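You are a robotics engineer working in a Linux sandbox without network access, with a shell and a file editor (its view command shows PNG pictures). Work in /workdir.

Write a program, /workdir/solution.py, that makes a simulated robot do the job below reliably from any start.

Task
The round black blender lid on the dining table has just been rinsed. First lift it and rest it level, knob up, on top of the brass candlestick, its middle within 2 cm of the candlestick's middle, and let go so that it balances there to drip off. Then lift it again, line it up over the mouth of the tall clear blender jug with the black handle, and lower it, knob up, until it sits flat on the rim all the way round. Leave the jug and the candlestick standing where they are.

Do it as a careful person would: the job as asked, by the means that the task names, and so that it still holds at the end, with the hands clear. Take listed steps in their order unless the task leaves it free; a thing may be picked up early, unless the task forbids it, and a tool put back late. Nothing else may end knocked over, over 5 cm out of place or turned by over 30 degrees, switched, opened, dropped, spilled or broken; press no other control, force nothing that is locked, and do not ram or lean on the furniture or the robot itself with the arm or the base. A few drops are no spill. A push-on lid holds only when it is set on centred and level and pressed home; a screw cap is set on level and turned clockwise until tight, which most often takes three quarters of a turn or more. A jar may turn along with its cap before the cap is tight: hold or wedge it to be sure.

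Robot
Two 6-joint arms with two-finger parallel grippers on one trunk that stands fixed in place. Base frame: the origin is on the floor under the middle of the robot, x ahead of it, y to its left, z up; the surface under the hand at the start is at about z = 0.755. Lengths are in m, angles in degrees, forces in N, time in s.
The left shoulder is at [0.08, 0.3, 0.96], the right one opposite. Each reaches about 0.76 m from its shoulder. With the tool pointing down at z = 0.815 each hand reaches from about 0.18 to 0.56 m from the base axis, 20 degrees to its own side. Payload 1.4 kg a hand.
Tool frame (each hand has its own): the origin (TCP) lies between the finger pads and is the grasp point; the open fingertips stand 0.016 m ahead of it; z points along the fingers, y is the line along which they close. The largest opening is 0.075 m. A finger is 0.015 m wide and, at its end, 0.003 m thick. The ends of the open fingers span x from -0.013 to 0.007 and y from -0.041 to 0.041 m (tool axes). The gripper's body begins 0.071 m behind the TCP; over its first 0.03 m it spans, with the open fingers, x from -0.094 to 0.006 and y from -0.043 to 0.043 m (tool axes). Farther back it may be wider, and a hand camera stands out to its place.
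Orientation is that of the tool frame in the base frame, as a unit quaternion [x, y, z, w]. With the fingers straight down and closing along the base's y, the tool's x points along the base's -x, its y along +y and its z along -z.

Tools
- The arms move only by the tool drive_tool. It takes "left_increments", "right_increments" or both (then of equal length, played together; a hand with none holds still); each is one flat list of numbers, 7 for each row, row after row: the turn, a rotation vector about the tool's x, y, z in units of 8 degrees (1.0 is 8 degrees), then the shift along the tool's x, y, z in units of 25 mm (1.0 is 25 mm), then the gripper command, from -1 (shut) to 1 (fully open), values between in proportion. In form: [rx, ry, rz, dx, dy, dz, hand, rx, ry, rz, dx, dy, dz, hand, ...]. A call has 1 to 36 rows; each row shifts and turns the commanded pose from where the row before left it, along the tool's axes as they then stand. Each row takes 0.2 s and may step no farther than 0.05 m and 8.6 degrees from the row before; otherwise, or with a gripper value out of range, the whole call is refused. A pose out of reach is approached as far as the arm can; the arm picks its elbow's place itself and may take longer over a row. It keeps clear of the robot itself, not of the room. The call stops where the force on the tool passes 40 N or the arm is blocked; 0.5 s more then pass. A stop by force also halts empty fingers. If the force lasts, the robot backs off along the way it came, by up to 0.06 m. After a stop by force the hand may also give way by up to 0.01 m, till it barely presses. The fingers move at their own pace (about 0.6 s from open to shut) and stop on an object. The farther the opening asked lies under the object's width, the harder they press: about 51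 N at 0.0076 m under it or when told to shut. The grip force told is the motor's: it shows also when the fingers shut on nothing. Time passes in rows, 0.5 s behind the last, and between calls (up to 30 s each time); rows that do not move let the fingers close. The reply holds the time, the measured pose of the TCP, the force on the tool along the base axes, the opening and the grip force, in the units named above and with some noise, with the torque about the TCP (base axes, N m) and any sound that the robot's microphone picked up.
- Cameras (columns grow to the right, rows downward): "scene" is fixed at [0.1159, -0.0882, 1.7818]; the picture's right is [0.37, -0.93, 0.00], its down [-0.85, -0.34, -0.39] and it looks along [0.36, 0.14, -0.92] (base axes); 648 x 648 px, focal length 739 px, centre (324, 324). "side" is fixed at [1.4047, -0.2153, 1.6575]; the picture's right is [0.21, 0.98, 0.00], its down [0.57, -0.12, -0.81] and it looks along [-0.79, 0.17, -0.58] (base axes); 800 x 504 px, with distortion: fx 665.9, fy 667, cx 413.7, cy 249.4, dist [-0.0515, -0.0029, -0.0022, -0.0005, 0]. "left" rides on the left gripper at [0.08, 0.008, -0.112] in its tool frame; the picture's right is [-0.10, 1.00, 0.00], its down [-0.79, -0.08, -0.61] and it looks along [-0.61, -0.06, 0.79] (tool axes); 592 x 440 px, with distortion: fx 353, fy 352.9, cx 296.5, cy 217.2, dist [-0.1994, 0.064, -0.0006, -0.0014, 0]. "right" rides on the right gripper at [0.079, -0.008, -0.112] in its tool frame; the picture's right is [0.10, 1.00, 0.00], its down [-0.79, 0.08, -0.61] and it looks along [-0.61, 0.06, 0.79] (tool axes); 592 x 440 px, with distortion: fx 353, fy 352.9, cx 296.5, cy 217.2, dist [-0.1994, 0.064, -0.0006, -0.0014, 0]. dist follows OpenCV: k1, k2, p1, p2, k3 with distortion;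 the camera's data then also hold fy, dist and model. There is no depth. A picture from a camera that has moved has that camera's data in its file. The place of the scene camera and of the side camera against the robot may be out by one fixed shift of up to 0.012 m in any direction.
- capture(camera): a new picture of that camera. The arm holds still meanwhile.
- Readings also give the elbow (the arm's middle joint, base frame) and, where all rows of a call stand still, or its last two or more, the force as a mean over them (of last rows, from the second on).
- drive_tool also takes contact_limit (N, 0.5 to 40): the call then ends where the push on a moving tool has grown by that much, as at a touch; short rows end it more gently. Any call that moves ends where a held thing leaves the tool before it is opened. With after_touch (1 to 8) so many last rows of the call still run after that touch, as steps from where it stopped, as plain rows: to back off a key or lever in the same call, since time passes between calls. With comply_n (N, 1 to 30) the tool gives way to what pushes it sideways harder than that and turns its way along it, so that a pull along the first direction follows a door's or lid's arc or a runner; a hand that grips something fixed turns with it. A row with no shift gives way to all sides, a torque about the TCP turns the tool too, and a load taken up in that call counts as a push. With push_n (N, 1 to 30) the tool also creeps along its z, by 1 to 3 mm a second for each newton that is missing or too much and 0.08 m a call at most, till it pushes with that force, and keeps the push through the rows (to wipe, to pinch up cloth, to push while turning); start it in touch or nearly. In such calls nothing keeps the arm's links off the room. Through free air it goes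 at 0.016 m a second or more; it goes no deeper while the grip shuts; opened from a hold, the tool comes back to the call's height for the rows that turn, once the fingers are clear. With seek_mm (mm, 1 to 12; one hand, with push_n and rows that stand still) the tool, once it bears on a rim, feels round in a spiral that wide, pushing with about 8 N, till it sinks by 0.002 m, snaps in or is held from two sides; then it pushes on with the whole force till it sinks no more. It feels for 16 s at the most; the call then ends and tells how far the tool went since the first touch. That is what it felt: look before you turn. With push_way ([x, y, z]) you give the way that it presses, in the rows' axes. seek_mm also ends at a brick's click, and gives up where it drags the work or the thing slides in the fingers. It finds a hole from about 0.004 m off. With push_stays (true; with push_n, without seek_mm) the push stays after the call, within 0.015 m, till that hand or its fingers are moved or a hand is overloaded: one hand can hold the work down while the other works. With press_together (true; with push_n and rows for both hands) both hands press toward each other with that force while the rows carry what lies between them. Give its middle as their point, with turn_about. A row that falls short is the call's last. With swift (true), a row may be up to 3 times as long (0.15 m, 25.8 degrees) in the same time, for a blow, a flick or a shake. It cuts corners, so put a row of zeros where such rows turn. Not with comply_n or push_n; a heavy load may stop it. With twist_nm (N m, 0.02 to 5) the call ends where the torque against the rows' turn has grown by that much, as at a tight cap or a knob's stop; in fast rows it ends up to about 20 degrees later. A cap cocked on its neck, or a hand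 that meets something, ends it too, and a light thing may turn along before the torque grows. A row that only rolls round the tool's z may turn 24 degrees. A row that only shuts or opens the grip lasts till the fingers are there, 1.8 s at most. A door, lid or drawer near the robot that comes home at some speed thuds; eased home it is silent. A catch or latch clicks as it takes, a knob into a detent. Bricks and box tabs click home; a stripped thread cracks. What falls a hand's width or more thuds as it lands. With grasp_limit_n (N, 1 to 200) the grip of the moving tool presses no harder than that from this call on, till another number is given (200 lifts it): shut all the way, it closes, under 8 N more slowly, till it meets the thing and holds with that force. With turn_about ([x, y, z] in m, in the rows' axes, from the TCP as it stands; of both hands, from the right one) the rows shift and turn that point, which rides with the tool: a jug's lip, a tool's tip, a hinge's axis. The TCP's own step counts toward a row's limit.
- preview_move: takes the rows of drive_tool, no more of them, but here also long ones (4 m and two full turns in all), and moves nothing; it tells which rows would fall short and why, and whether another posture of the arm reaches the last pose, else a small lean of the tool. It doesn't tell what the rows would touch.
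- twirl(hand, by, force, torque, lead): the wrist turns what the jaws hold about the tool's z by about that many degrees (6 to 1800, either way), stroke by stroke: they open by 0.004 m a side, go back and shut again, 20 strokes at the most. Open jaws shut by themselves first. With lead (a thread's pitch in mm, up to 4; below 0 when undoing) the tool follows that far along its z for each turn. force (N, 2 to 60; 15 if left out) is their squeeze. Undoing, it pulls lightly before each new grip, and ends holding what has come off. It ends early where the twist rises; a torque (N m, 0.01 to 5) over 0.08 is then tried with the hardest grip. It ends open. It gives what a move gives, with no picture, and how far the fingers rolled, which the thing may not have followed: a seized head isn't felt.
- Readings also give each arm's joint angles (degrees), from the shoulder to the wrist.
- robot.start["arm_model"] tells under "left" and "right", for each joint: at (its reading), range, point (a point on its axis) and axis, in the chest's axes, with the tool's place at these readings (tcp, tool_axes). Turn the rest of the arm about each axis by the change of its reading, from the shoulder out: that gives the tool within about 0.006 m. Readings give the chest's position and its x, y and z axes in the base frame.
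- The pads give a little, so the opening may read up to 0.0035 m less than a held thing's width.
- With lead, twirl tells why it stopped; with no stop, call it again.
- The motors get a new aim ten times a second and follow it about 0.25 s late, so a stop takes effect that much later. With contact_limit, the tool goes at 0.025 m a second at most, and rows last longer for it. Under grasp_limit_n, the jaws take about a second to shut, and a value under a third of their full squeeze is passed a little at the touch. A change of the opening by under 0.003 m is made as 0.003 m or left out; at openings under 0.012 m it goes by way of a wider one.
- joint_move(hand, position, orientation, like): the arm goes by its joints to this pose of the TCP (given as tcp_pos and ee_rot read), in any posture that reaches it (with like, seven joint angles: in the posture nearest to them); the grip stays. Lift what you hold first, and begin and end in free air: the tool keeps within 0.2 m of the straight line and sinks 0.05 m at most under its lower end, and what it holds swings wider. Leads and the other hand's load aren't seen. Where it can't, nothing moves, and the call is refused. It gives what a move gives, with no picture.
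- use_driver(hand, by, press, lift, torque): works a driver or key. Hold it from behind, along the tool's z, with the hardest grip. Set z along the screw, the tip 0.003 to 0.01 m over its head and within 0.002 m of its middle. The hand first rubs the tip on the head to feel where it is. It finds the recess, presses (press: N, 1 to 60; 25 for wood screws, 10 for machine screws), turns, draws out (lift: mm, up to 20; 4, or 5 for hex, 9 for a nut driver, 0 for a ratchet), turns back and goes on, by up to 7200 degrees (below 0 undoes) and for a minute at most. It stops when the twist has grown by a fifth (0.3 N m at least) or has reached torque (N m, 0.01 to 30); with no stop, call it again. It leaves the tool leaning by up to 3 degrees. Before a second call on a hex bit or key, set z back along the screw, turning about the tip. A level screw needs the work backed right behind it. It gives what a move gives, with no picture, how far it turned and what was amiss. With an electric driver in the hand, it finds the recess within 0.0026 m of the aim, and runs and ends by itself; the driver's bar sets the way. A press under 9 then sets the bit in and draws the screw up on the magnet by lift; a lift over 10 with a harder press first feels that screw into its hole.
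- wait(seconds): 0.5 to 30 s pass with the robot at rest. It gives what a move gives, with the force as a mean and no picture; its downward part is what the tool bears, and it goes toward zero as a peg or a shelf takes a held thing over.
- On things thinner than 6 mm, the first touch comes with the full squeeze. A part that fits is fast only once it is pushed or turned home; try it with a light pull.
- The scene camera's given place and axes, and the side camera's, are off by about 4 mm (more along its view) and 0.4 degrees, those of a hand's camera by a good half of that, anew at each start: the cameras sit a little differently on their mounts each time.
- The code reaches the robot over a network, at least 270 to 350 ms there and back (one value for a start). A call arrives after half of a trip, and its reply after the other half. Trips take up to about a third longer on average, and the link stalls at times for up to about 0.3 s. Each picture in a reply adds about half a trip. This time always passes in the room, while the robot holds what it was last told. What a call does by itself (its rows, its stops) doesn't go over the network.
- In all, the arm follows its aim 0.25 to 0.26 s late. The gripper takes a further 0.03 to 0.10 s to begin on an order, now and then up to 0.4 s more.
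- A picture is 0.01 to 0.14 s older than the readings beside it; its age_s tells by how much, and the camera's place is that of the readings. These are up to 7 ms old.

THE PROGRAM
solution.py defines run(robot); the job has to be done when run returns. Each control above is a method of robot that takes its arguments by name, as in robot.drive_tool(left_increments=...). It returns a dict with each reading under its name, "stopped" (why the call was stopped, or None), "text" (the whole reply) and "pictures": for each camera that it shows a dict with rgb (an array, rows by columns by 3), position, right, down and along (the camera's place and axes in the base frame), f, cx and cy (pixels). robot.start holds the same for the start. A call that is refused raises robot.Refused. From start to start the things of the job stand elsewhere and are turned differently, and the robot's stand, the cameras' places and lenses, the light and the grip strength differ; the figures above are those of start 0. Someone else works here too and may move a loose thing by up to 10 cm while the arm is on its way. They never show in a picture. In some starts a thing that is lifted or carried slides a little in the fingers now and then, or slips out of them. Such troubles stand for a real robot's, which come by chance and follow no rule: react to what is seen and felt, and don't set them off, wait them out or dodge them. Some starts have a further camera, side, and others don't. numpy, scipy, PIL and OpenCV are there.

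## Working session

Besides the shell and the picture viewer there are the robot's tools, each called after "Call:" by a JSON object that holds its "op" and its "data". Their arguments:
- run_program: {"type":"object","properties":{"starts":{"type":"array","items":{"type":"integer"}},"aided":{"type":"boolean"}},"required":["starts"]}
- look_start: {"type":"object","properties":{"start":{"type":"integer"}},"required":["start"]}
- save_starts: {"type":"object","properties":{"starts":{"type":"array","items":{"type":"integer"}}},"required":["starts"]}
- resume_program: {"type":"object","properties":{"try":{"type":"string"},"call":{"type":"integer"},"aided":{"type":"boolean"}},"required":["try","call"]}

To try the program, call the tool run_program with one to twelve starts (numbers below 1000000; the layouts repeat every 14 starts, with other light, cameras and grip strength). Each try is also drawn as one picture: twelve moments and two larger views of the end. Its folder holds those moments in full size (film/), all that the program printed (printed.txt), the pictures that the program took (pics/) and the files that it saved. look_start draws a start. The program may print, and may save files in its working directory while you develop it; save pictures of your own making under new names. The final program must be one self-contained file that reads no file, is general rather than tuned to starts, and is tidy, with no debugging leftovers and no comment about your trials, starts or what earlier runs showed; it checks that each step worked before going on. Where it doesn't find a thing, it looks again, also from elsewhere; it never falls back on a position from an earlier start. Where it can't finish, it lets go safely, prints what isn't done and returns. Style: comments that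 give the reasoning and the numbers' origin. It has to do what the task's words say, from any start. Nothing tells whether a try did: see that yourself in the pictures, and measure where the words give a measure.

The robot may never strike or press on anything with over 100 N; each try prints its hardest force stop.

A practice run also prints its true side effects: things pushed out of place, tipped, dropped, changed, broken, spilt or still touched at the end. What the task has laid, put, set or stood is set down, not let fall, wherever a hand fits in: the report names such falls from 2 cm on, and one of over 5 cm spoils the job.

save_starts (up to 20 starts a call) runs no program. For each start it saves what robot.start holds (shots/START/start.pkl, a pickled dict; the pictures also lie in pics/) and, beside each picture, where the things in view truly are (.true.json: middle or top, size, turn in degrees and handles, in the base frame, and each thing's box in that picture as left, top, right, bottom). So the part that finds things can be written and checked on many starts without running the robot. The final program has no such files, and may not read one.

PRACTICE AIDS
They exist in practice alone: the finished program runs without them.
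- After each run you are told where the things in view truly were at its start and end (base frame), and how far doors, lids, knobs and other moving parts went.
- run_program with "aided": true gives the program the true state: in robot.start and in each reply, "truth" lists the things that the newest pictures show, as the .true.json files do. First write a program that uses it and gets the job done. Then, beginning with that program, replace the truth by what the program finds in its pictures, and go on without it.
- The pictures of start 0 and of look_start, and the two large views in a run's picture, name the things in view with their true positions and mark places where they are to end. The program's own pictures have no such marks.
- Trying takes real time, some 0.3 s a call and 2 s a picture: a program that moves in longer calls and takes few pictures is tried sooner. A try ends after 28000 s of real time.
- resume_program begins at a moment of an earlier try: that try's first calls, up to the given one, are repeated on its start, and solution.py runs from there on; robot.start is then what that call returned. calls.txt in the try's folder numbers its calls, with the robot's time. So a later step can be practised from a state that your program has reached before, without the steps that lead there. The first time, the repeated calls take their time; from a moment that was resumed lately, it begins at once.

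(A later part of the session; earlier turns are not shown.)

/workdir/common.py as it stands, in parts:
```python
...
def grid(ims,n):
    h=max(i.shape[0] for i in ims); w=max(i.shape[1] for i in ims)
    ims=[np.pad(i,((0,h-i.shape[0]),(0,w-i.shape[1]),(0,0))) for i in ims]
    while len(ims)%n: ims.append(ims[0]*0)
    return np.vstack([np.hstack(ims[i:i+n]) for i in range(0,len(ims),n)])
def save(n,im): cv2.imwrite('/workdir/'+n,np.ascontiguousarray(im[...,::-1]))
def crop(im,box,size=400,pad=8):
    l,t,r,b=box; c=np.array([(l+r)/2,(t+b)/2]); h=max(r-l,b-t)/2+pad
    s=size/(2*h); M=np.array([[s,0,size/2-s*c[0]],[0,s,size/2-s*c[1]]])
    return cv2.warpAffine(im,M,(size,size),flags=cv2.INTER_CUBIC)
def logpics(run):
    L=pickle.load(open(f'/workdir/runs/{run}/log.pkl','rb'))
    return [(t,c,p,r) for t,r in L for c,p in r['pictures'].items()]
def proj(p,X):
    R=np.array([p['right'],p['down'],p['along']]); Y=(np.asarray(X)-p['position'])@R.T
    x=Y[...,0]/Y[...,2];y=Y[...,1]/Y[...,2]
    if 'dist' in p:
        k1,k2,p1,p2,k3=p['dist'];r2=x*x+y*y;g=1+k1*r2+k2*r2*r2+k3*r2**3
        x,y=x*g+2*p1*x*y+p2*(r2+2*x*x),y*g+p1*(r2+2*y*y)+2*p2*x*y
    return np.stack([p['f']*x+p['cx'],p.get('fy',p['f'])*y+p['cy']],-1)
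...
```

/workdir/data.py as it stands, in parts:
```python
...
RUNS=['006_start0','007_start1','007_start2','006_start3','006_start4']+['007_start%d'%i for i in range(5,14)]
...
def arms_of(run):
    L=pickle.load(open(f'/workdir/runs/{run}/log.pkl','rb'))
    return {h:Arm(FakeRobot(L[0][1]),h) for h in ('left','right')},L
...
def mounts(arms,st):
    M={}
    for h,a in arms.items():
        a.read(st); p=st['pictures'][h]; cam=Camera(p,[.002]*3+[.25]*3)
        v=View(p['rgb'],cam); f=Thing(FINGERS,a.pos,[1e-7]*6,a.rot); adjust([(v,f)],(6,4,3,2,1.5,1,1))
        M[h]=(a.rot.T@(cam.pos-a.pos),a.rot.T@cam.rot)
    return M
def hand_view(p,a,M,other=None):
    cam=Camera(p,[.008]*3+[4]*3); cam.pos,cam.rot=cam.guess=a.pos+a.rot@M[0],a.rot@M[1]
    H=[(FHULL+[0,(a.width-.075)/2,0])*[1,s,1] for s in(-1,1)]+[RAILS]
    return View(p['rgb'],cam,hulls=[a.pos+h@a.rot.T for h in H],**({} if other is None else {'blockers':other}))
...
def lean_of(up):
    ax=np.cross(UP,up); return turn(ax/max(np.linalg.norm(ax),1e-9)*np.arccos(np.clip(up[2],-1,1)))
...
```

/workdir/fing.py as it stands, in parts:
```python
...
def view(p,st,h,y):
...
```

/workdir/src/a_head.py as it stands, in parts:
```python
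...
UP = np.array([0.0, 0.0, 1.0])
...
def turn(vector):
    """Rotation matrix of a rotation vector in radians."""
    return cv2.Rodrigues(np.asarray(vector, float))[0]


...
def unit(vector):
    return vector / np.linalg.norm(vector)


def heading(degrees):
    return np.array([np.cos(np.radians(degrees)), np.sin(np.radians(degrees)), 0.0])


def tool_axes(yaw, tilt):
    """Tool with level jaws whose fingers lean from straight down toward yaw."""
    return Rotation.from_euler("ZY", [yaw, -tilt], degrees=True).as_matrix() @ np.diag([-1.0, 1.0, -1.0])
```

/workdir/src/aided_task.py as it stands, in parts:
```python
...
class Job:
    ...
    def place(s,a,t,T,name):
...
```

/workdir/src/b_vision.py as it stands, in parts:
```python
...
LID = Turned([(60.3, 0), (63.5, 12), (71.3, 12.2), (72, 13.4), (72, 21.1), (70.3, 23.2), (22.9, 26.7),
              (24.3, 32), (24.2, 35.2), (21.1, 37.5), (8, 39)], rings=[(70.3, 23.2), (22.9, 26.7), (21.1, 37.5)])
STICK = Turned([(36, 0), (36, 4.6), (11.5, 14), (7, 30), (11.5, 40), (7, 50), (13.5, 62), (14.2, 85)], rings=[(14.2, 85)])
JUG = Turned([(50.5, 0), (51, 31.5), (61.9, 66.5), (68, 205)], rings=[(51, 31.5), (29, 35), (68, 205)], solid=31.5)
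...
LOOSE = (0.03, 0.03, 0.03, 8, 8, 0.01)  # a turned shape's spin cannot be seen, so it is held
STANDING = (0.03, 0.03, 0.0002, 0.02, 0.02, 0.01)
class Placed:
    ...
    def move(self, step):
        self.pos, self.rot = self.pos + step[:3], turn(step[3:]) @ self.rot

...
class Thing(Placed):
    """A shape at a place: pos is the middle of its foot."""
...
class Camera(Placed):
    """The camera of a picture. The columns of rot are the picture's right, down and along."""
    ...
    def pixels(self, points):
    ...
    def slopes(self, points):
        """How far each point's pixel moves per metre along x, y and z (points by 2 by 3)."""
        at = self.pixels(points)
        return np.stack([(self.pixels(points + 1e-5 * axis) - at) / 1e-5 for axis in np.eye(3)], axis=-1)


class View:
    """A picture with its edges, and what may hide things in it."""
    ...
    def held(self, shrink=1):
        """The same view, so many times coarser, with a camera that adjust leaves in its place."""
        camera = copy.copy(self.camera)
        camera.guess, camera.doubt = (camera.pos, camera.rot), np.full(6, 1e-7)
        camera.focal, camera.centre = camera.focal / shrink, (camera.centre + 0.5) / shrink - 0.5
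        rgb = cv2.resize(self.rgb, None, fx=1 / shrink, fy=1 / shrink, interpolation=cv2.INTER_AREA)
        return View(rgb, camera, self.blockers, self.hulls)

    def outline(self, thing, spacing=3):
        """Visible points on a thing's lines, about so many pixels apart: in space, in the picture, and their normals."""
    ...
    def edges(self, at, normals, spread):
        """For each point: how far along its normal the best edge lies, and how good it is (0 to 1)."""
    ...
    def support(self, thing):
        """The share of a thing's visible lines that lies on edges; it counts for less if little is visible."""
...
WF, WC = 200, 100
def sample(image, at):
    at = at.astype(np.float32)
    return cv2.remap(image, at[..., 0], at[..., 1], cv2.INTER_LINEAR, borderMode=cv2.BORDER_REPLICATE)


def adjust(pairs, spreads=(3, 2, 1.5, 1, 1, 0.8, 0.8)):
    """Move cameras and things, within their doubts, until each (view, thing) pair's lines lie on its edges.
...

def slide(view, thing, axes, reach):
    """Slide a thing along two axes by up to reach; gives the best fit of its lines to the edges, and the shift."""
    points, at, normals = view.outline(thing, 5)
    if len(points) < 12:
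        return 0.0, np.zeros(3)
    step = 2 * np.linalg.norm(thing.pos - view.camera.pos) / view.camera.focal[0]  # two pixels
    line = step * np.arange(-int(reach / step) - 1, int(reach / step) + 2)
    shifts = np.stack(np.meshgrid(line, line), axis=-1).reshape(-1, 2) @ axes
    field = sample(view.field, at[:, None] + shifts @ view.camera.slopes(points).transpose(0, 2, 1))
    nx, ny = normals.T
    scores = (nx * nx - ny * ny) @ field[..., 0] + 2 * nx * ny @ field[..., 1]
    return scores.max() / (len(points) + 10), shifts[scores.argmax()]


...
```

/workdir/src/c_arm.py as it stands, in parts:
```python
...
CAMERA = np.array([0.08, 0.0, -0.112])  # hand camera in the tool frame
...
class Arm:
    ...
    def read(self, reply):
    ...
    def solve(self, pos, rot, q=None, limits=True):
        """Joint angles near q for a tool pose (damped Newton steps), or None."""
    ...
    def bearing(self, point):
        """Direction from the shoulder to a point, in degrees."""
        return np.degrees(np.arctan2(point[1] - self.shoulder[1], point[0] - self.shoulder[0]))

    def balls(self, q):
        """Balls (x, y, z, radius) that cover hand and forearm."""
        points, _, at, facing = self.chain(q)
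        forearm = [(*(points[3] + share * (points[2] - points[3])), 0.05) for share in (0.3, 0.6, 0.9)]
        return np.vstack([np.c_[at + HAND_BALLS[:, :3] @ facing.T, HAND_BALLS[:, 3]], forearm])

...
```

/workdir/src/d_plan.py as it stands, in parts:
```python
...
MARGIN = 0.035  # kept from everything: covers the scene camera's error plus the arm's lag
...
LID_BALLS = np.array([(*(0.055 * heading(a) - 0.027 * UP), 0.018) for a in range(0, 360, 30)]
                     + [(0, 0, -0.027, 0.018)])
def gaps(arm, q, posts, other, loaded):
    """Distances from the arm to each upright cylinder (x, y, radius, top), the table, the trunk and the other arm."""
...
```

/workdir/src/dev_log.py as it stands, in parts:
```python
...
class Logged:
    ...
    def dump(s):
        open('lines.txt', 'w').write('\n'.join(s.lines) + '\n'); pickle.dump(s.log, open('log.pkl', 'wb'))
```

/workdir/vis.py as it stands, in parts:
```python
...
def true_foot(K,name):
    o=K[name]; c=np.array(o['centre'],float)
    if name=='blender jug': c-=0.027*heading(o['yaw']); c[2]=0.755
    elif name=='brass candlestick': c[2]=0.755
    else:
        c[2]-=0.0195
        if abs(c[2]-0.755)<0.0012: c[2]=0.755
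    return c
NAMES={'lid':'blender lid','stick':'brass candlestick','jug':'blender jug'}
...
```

View /workdir/m1.png

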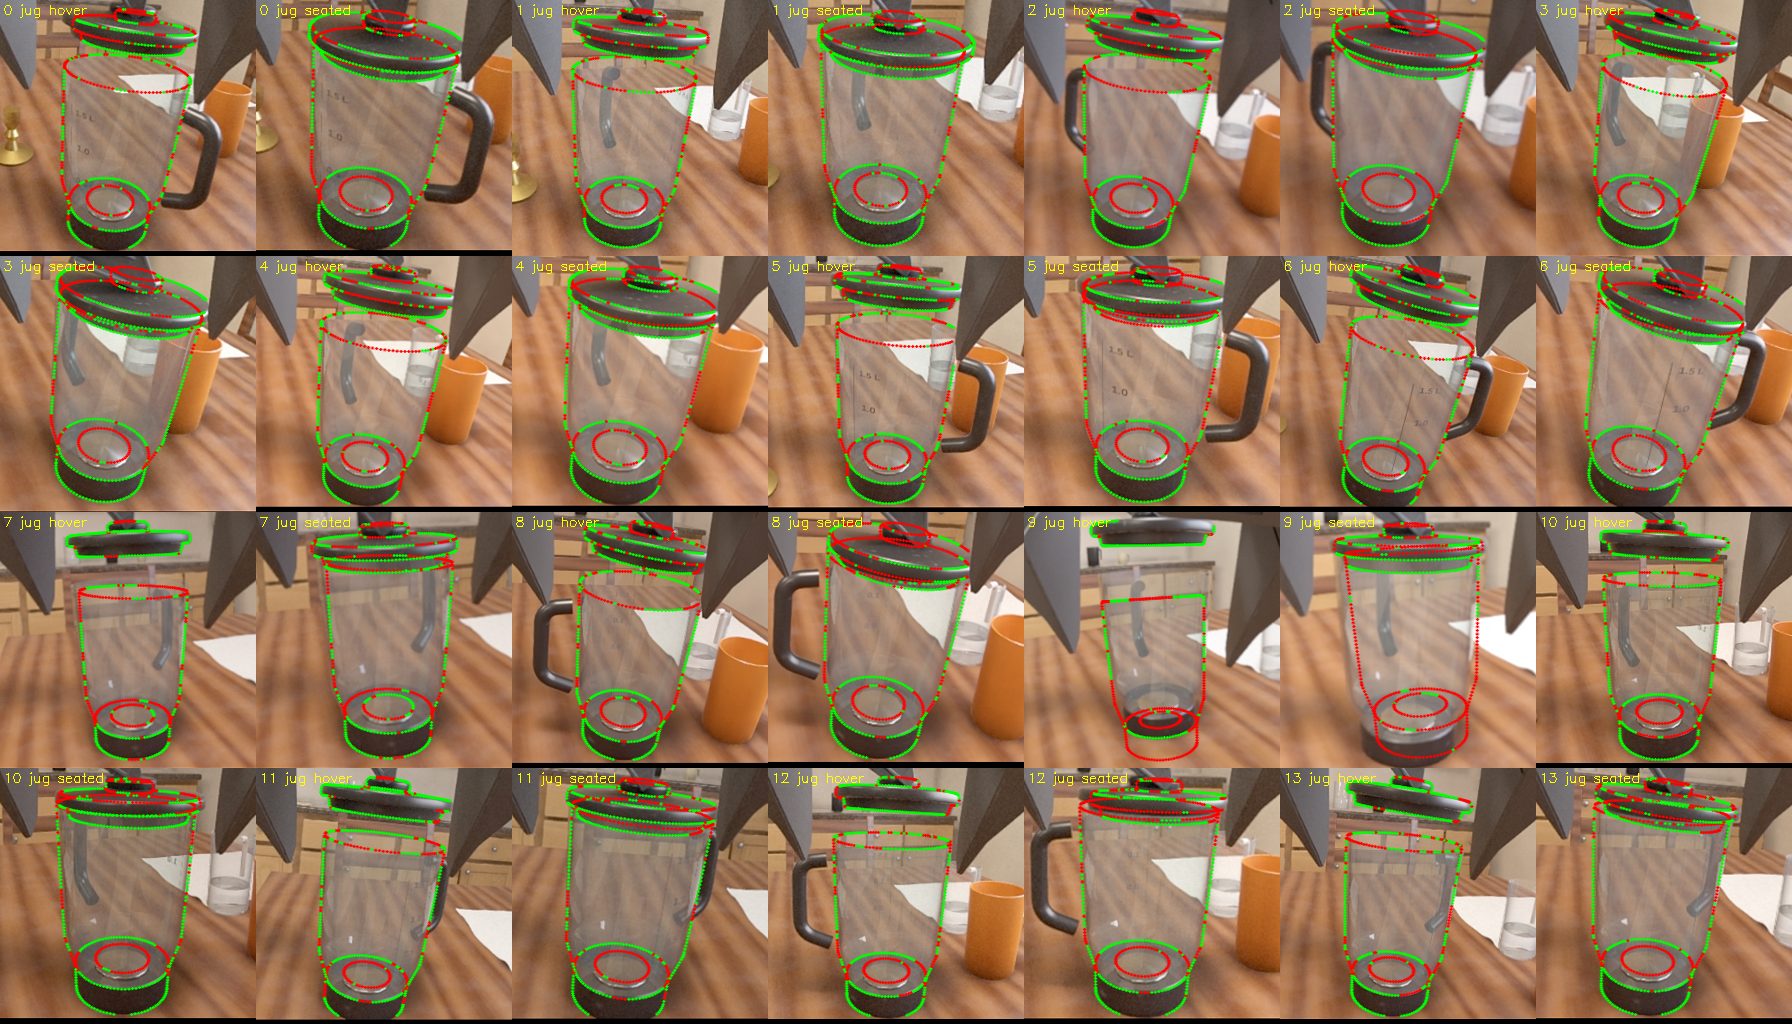

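```bash
cd /workdir && sed -i 's/c-=0.027\*heading/c-=0.024*heading/' vis.py && cat > t10.py <<'E'
from data import *
ims=[]
for run in RUNS:
    arms,L=arms_of(run)
    for t,c,p,r in logpics(run):
        tag=t[8:]
        if c!='scene' or 'hover' not in tag: continue
        name=tag.split()[0]; K=r['known']
        for a in arms.values(): a.read(r['state'])
        h,w=(arms['right'],arms['left']) if name=='stick' else (arms['left'],arms['right'])
        j=true_foot(K,NAMES['jug']); s=true_foot(K,NAMES['stick']); hd=j+.098*heading(K['blender jug']['yaw'])
        posts=np.array([(*j[:2],.068,.96),(*hd[:2],.025,.94),(*s[:2],.036,.84)])
        mine=np.vstack([h.balls(h.q),LID_BALLS+[*h.pos,0]])
        aim=(s if name=='stick' else j).copy(); aim[2]=.895 if name=='stick' else .93
        ray=unit(np.array([0,0,0.016])-CAMERA); ok={}
        for dist,tilt,sw in itertools.product((.30,.34,.38,.42) if name=='stick' else (.36,.40,.44),(25,35,45),range(-110,111,10)):
            yaw=w.bearing(aim)+sw; rot=tool_axes(yaw,tilt); pos=aim-rot@(dist*ray+CAMERA)
            q=w.solve(pos,rot,w.zero)
            if q is None or gaps(w,q,posts,mine,False).min()<MARGIN: continue
            ok.setdefault(tilt,set()).add(int(round((yaw-h.bearing(aim)+180)%360-180)))
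        print(run[9:],name,'holder bearing %.0f'%h.bearing(aim),{k:(min(v),max(v),len(v)) for k,v in ok.items()})
        lid=true_foot(K,NAMES['lid']); u=proj(p,lid); im=crop(p['rgb'],(u[0]-100,u[1]-100,u[0]+100,u[1]+100),256)
        cv2.putText(im,'%s %s'%(run[9:],tag),(3,14),0,.45,(255,255,0),1); ims.append((name,im))
save('m0.png',grid([i for n,i in sorted(ims,key=lambda e:e[0])],7))
E
python3 t10.py
```

```text
0 stick holder bearing 54 {25: (-121, -71, 6), 35: (-131, -81, 6), 45: (-121, -91, 4)}
0 jug holder bearing -27 {25: (53, 83, 4), 35: (33, 103, 8), 45: (53, 113, 7)}
1 stick holder bearing 59 {25: (-141, -111, 4), 35: (-141, -111, 4), 45: (-131, -121, 2)}
1 jug holder bearing -20 {25: (54, 74, 3), 35: (34, 104, 8), 45: (54, 104, 6)}
2 stick holder bearing 51 {35: (-145, -85, 7), 45: (-135, -95, 5), 25: (-125, -85, 5)}
2 jug holder bearing -18 {35: (35, 85, 6), 45: (35, 95, 7)}
3 stick holder bearing 43 {25: (-137, -77, 7), 35: (-137, -87, 6), 45: (-137, -87, 6)}
3 jug holder bearing -26 {35: (41, 81, 5), 45: (31, 91, 7)}
4 stick holder bearing 52 {25: (-127, -77, 6), 35: (-137, -87, 6), 45: (-127, -97, 4)}
4 jug holder bearing -24 {35: (44, 84, 5), 45: (34, 94, 7)}
5 stick holder bearing 43 {25: (-133, -73, 7), 35: (-133, -73, 7), 45: (-133, -83, 6)}
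5 jug holder bearing -25 {35: (35, 85, 6), 45: (35, 95, 7)}
6 stick holder bearing 49 {25: (-134, -84, 6), 35: (-134, -84, 6), 45: (-134, -94, 5)}
6 jug holder bearing -30 {25: (50, 80, 4), 35: (40, 100, 7), 45: (30, 110, 9)}
7 stick holder bearing 40 {35: (-140, -90, 6), 45: (-130, -90, 5), 25: (-130, -90, 5)}
7 jug holder bearing -12 {35: (35, 75, 5), 45: (35, 85, 6)}
8 stick holder bearing 49 {25: (-142, -92, 6), 35: (-152, -92, 7), 45: (-142, -102, 5)}
8 jug holder bearing -21 {35: (35, 85, 6), 45: (25, 95, 8)}
9 stick holder bearing 49 {35: (-129, -79, 6), 45: (-129, -89, 5), 25: (-119, -79, 5)}
9 jug holder bearing -6 {45: (28, 68, 5)}
10 stick holder bearing 50 {25: (-122, -72, 6), 35: (-122, -62, 7), 45: (-122, -72, 6)}
10 jug holder bearing -16 {35: (41, 71, 4), 45: (31, 81, 6)}
11 stick holder bearing 59 {25: (-146, -106, 5), 35: (-146, -116, 4), 45: (-136, -116, 3)}
11 jug holder bearing -9 {35: (36, 76, 5), 45: (26, 86, 7)}
12 stick holder bearing 48 {35: (-134, -84, 6), 45: (-134, -94, 5), 25: (-124, -84, 5)}
12 jug holder bearing -14 {35: (41, 71, 4), 45: (31, 81, 6)}
13 stick holder bearing 55 {25: (-139, -89, 6), 35: (-139, -89, 6), 45: (-129, -99, 4)}
13 jug holder bearing -12 {35: (33, 73, 5), 45: (33, 83, 6)}
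```

View /workdir/m0.png

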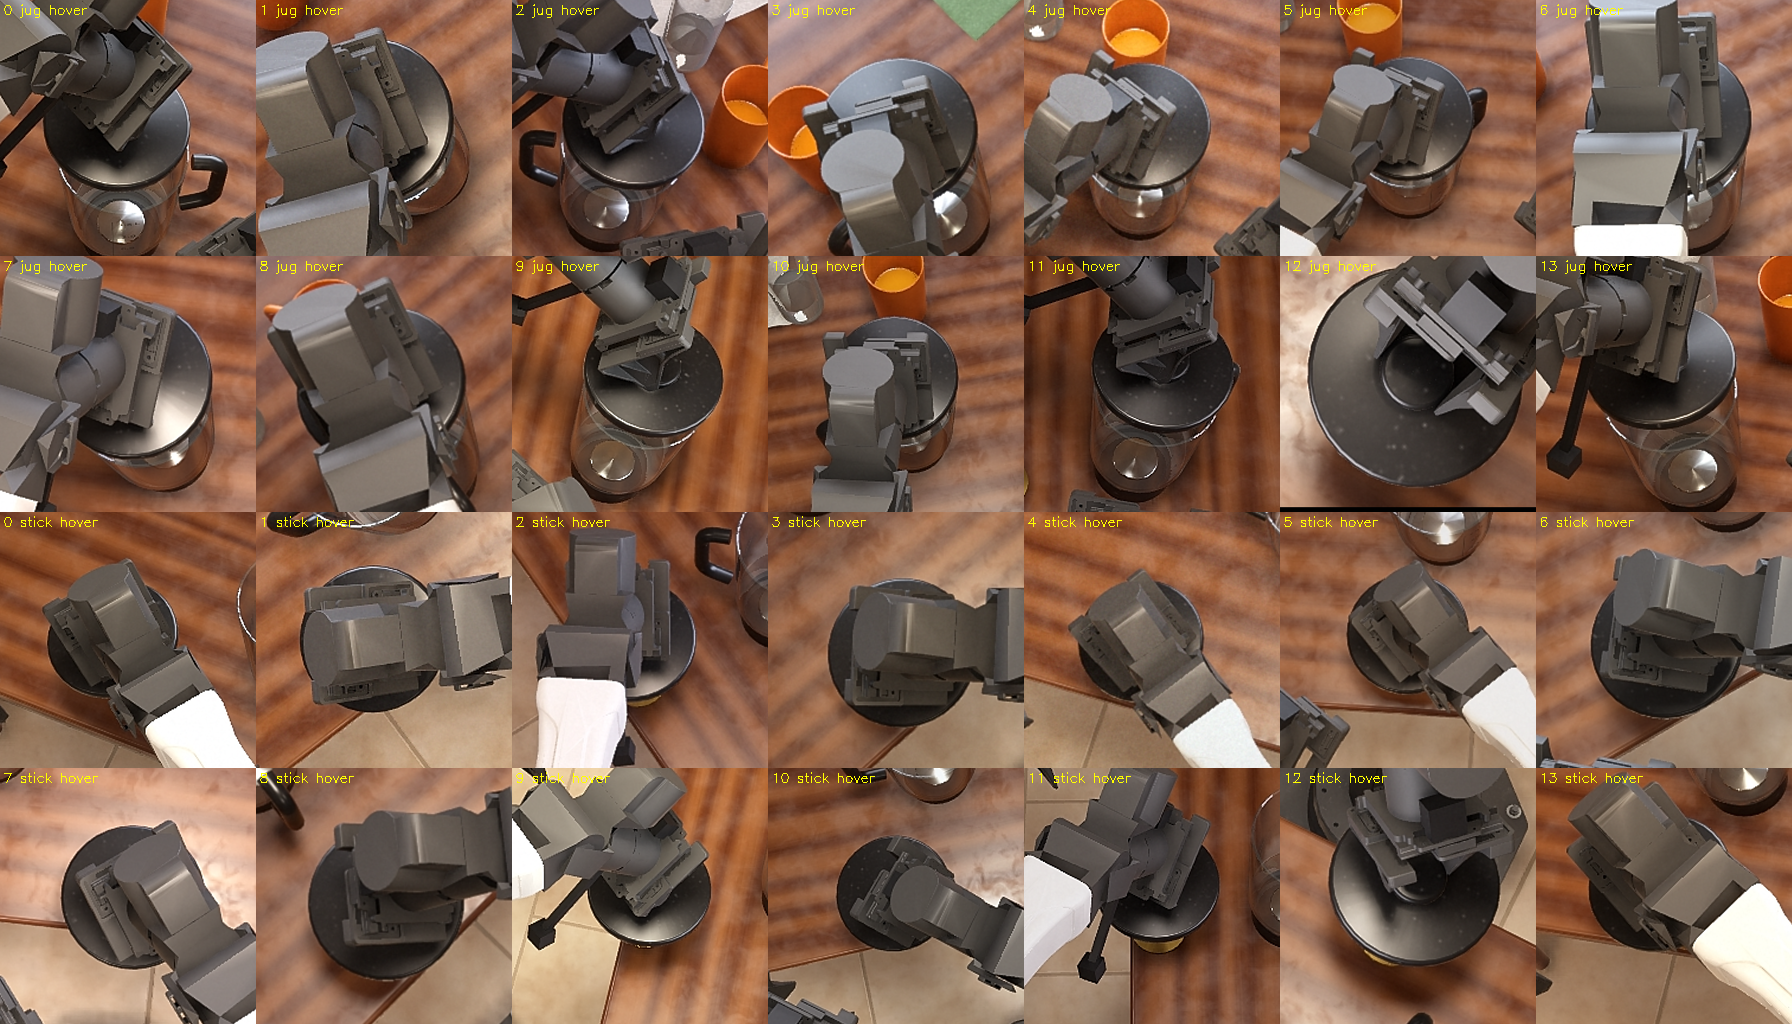

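```bash
cd /workdir && python3 - <<'E'
s=open('src/b_vision.py').read()
i=s.index('def slide(')
s=s[:i]+'''def slide(view, guess, reach):
    """Slide a guess by up to reach to where its lines best fit the edges. Returns (score, thing).

    What stands on something slides along the table. Anything else swings round the
    camera, since a hand camera's direction is known much less well than its place.
    """
    camera, thing = view.camera, copy.copy(guess)
    points, at, normals = view.outline(guess, 5)
    if len(points) < 12:
        return 0.0, thing
    ray, standing = guess.pos - camera.pos, guess.doubt[2] < 0.001
    axes = np.eye(3)[:2] if standing else np.linalg.svd([ray])[2][1:] / np.linalg.norm(ray)
    motions = axes if standing else np.cross(axes, points[:, None] - camera.pos)
    step = 2 * np.linalg.norm(ray) / camera.focal[0]  # two pixels
    line = step * np.arange(-int(reach / step) - 1, int(reach / step) + 2)
    shifts = np.stack(np.meshgrid(line, line), axis=-1).reshape(-1, 2)
    field = sample(view.field, at[:, None] + shifts @ (motions @ camera.slopes(points).transpose(0, 2, 1)))
    nx, ny = normals.T
    scores = (nx * nx - ny * ny) @ field[..., 0] + 2 * nx * ny @ field[..., 1]
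    best = shifts[scores.argmax()] @ axes
    thing.move(np.r_[best, 0, 0, 0] if standing else np.r_[turn(best) @ ray - ray, best])
    thing.guess = thing.pos, thing.rot
    return scores.max() / (len(points) + 10), thing


def match(view, guesses, reach, tries=5):
    """Slide each guess into place and refine the best ones. Returns (support, thing) pairs, best first."""
    # A thing that is near is first sought in a coarser picture, where it is some 100 pixels wide.
    width = 2 * guesses[0].shape.radius * view.camera.focal[0] / np.linalg.norm(guesses[0].pos - view.camera.pos)
    fine, coarse = view.held(max(1, width / WF)), view.held(max(1, width / WC))
    found = []
    for _, thing in sorted((slide(coarse, guess, reach) for guess in guesses), key=lambda entry: -entry[0])[:tries]:
        adjust([(coarse, thing)], (3, 3, 2, 1.5))
        adjust([(fine, thing)])
        found.append((fine.support(thing), thing))
    return sorted(found, key=lambda entry: -entry[0])


def around(view, shape, pos, rot, depths, rolls, pitches):
    """Guesses around an expected pose: nearer and farther, and leaning to either side and to and fro."""
    middle = pos + rot[:, 2] * shape.height / 2
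    ray = unit(middle - view.camera.pos)
    guesses = []
    for farther, roll, pitch in itertools.product(depths, rolls, pitches):
        leant = turn(np.radians(roll * ray + pitch * unit(np.cross(ray, UP)))) @ rot
        guesses.append(Thing(shape, middle + farther * ray - leant[:, 2] * shape.height / 2, LOOSE, leant))
    return guesses
'''
s=s.replace("rings=[(14.2, 85)])","rings=[(36, 4.6), (14.2, 85)])")
open('src/b_vision.py','w').write(s)
E
cat > t11.py <<'E'
# tomographic map of stick / jug in watcher + survey views, with poses tied to truth
from data import *
import sys
name=sys.argv[1]; SH={'stick':STICK,'jug':JUG}[name]
if name=='stick': R,Z=np.meshgrid(np.arange(0,42,.2),np.arange(92,-5,-.2)); ppm=12
else: R,Z=np.meshgrid(np.arange(0,80,.4),np.arange(215,-8,-.4)); ppm=6
acc=np.zeros((4,)+R.shape); n=np.zeros(4)
def add(v,T,k0):
    pos,rot=T.pos,T.rot; eye=(v.camera.pos-pos)@rot; tw=np.arctan2(eye[1],eye[0])
    xx,xy,yy=((a*b).sum(axis=2) for a,b in((v.dx,v.dx),(v.dx,v.dy),(v.dy,v.dy)))
    fld=(np.dstack([xx-yy,2*xy])/(xx+yy+(2*v.faint)**2)[...,None]).astype(np.float32)
    for an in np.radians(np.arange(0,360,15)):
        o=np.array([np.cos(tw+an),np.sin(tw+an),0]); d=np.array([-o[1],o[0],0])
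        X=pos+(R[...,None]*o+Z[...,None]*UP)/1000@rot.T
        at=v.camera.pixels(X); al=v.camera.pixels(X+1e-4*rot@d)-at; al/=np.linalg.norm(al,axis=2)[...,None]
        f=sample(fld,at); nx,ny=al[...,1],-al[...,0]
        acc[k0]+=(nx*nx-ny*ny)*f[...,0]+2*nx*ny*f[...,1]; n[k0]+=1
    if k0==0:
        for sg in(-1,1):
            an=sg*np.arccos(np.clip(R/1000/np.hypot(*eye[:2]),0,1))+tw
            X=pos+np.dstack([R*np.cos(an),R*np.sin(an),Z])/1000@rot.T
            f=sample(fld,v.camera.pixels(X)); acc[2]+=np.linalg.norm(f,axis=2); n[2]+=1
for run in RUNS:
    arms,L=arms_of(run); M=mounts(arms,L[0][1]); w='left' if name=='stick' else 'right'
    for t,c,p,r in logpics(run):
        tag=t[8:]
        if tag=='survey':
            tt=true_foot(r['known'],NAMES[name]); v=View(p['rgb'],Camera(p,(.008,.008,.01,.4,.4,.4)))
            T=match(v,[Thing(SH,tt,STANDING)],.03)[0][1]; adjust([(v,T)]); add(v,T,1)
        if c!=w or tag not in(name+' left',name+' hover'): continue
        a=arms[c]; a.read(r['state'])
        tl=true_foot(r['known'],NAMES['lid']); tt=true_foot(r['known'],NAMES[name]); v=hand_view(p,a,M[c])
        s1,T=match(v,around(v,SH,tt,np.eye(3),(-.015,0,.015),(-6,-3,0,3,6),(-2,2)),.07,8)[0]
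        le=lean_of(T.rot[:,2]); cam=v.camera
        cam.pos,cam.rot=tt+le.T@(cam.pos-T.pos),le.T@cam.rot
        v.hulls=[tt+(h-T.pos)@le for h in v.hulls]
        T=Thing(SH,tt,[1e-4]*3+[.01]*3); Ld=Thing(LID,tl,[5e-4]*3+([.1]*3 if 'left' in tag else [4,4,.01]))
        adjust([(v,T),(v,Ld)],(5,4,3,3,2,1.5,1,1,.8,.8))
        print(run,tag,'%.2f %.2f %.2f'%(s1,v.support(T),v.support(Ld)),(Ld.pos-tl)*1000)
        if v.support(Ld)>.42: add(v,T,0)
out=[]
for k in range(3):
    im=np.clip(acc[k]/n[k]/.7,0,1); im=cv2.applyColorMap((im*255).astype(np.uint8),cv2.COLORMAP_INFERNO)[...,::-1]
    s=ppm*(R[0,1]-R[0,0]); im=cv2.resize(im,None,fx=s,fy=s).copy()
    f=lambda r,z:(int(r*ppm+s/2),int((Z[0,0]-z)*ppm+s/2))
    for a,b in zip(SH.profile*1000,SH.profile[1:]*1000): cv2.line(im,f(*a),f(*b),(0,255,0),1)
    for a in SH.rings*1000: cv2.circle(im,f(*a),3,(0,255,255),1)
    for r in range(0,int(R.max()),10): cv2.putText(im,str(r),f(r,Z.min()+1),0,.4,(255,255,255))
    for z in range(0,int(Z.max()),10): cv2.putText(im,str(z),f(R.max()-26/ppm,z),0,.4,(255,255,255))
    out.append(im)
pickle.dump((R,Z,acc/np.maximum(n,1)[:,None,None]),open('tomo_%s.pkl'%name,'wb'))
save('m%s.png'%sys.argv[2],np.hstack(out))
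E
python3 t11.py stick 0 > o0.txt & python3 t11.py jug 1 > o1.txt; wait; paste o0.txt o1.txt
```

```text
006_start0 stick hover 0.65 0.64 0.41 [-0.05  0.02  0.34]	006_start0 jug hover 0.41 0.41 0.52 [-0.14  0.   -0.1 ]
006_start0 stick left 0.55 0.50 0.43 [-0.06  0.08  0.35]	006_start0 jug left 0.41 0.40 0.57 [0.24 0.06 0.65]
007_start1 stick hover 0.62 0.61 0.52 [-0.22  0.04 -0.  ]	007_start1 jug hover 0.46 0.45 0.51 [ 0.15 -0.2  -0.35]
007_start1 stick left 0.54 0.52 0.52 [0.13 0.16 0.05]	007_start1 jug left 0.44 0.39 0.62 [0.04 0.12 0.55]
007_start2 stick hover 0.61 0.59 0.50 [-0.18  0.07  0.27]	007_start2 jug hover 0.43 0.42 0.48 [-0.11  0.   -0.08]
007_start2 stick left 0.48 0.45 0.47 [-0.03  0.05  0.29]	007_start2 jug left 0.41 0.40 0.56 [-0.09  0.13  0.48]
006_start3 stick hover 0.63 0.60 0.43 [0.09 0.11 0.28]	006_start3 jug hover 0.45 0.44 0.53 [ 0.02 -0.13 -0.3 ]
006_start3 stick left 0.51 0.52 0.44 [-0.06 -0.03  0.3 ]	006_start3 jug left 0.48 0.43 0.63 [-0.28  0.34  0.46]
006_start4 stick hover 0.63 0.60 0.44 [-0.07  0.1   0.3 ]	006_start4 jug hover 0.44 0.43 0.55 [-0.03 -0.1  -0.22]
006_start4 stick left 0.53 0.49 0.45 [-0.17 -0.1   0.37]	006_start4 jug left 0.46 0.41 0.60 [0.03 0.07 0.34]
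007_start5 stick hover 0.62 0.59 0.43 [-0.09  0.03  0.34]	007_start5 jug hover 0.42 0.42 0.45 [-0.02 -0.04 -0.19]
007_start5 stick left 0.53 0.49 0.43 [-0.09 -0.13  0.48]	007_start5 jug left 0.42 0.40 0.18 [-0.07  0.18  0.3 ]
007_start6 stick hover 0.61 0.60 0.45 [0.07 0.1  0.24]	007_start6 jug hover 0.44 0.43 0.52 [ 0.01 -0.15 -0.35]
007_start6 stick left 0.50 0.49 0.46 [-0.24 -0.1   0.15]	007_start6 jug left 0.45 0.41 0.59 [0.29 0.15 0.81]
007_start7 stick hover 0.62 0.60 0.50 [-0.18 -0.    0.24]	007_start7 jug hover 0.39 0.38 0.69 [-0.08  0.1  -0.26]
007_start7 stick left 0.51 0.48 0.52 [-0.02  0.04  0.2 ]	007_start7 jug left 0.42 0.41 0.61 [0.09 0.07 0.83]
007_start8 stick hover 0.71 0.69 0.48 [-0.29  0.01  0.12]	007_start8 jug hover 0.48 0.47 0.50 [-0.35 -0.04 -0.48]
007_start8 stick left 0.58 0.56 0.54 [-0.21  0.2  -0.1 ]	007_start8 jug left 0.46 0.46 0.57 [-0.38  0.11  0.19]
007_start9 stick hover 0.71 0.70 0.47 [0.03 0.01 0.56]	007_start9 jug hover 0.24 0.34 0.36 [ 0.03  0.   -0.27]
007_start9 stick left 0.56 0.51 0.52 [-0.13  0.12  0.16]	007_start9 jug left 0.43 0.40 0.61 [-0.13  0.12  0.73]
007_start10 stick hover 0.63 0.62 0.39 [-0.2  -0.11  0.27]	007_start10 jug hover 0.47 0.46 0.61 [ 0.15 -0.12 -0.45]
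007_start10 stick left 0.52 0.45 0.48 [-0.05  0.22  0.07]	007_start10 jug left 0.46 0.45 0.43 [0.02 0.13 0.79]
007_start11 stick hover 0.53 0.52 0.45 [0.17 0.13 0.08]	007_start11 jug hover 0.46 0.44 0.65 [-0.09 -0.02 -0.32]
007_start11 stick left 0.47 0.45 0.49 [0.16 0.07 0.11]	007_start11 jug left 0.44 0.40 0.54 [-0.05  0.15  0.61]
007_start12 stick hover 0.68 0.66 0.45 [-0.2  -0.07  0.41]	007_start12 jug hover 0.45 0.45 0.56 [ 0.02 -0.04 -0.32]
007_start12 stick left 0.53 0.53 0.46 [-0.16  0.02  0.21]	007_start12 jug left 0.45 0.41 0.54 [-0.2   0.17  0.43]
007_start13 stick hover 0.56 0.55 0.44 [-0.01  0.1   0.34]	007_start13 jug hover 0.46 0.45 0.66 [ 0.16 -0.1  -0.32]
007_start13 stick left 0.48 0.45 0.43 [-0.13  0.07  0.22]	007_start13 jug left 0.47 0.46 0.60 [-0.11  0.09  0.79]
```

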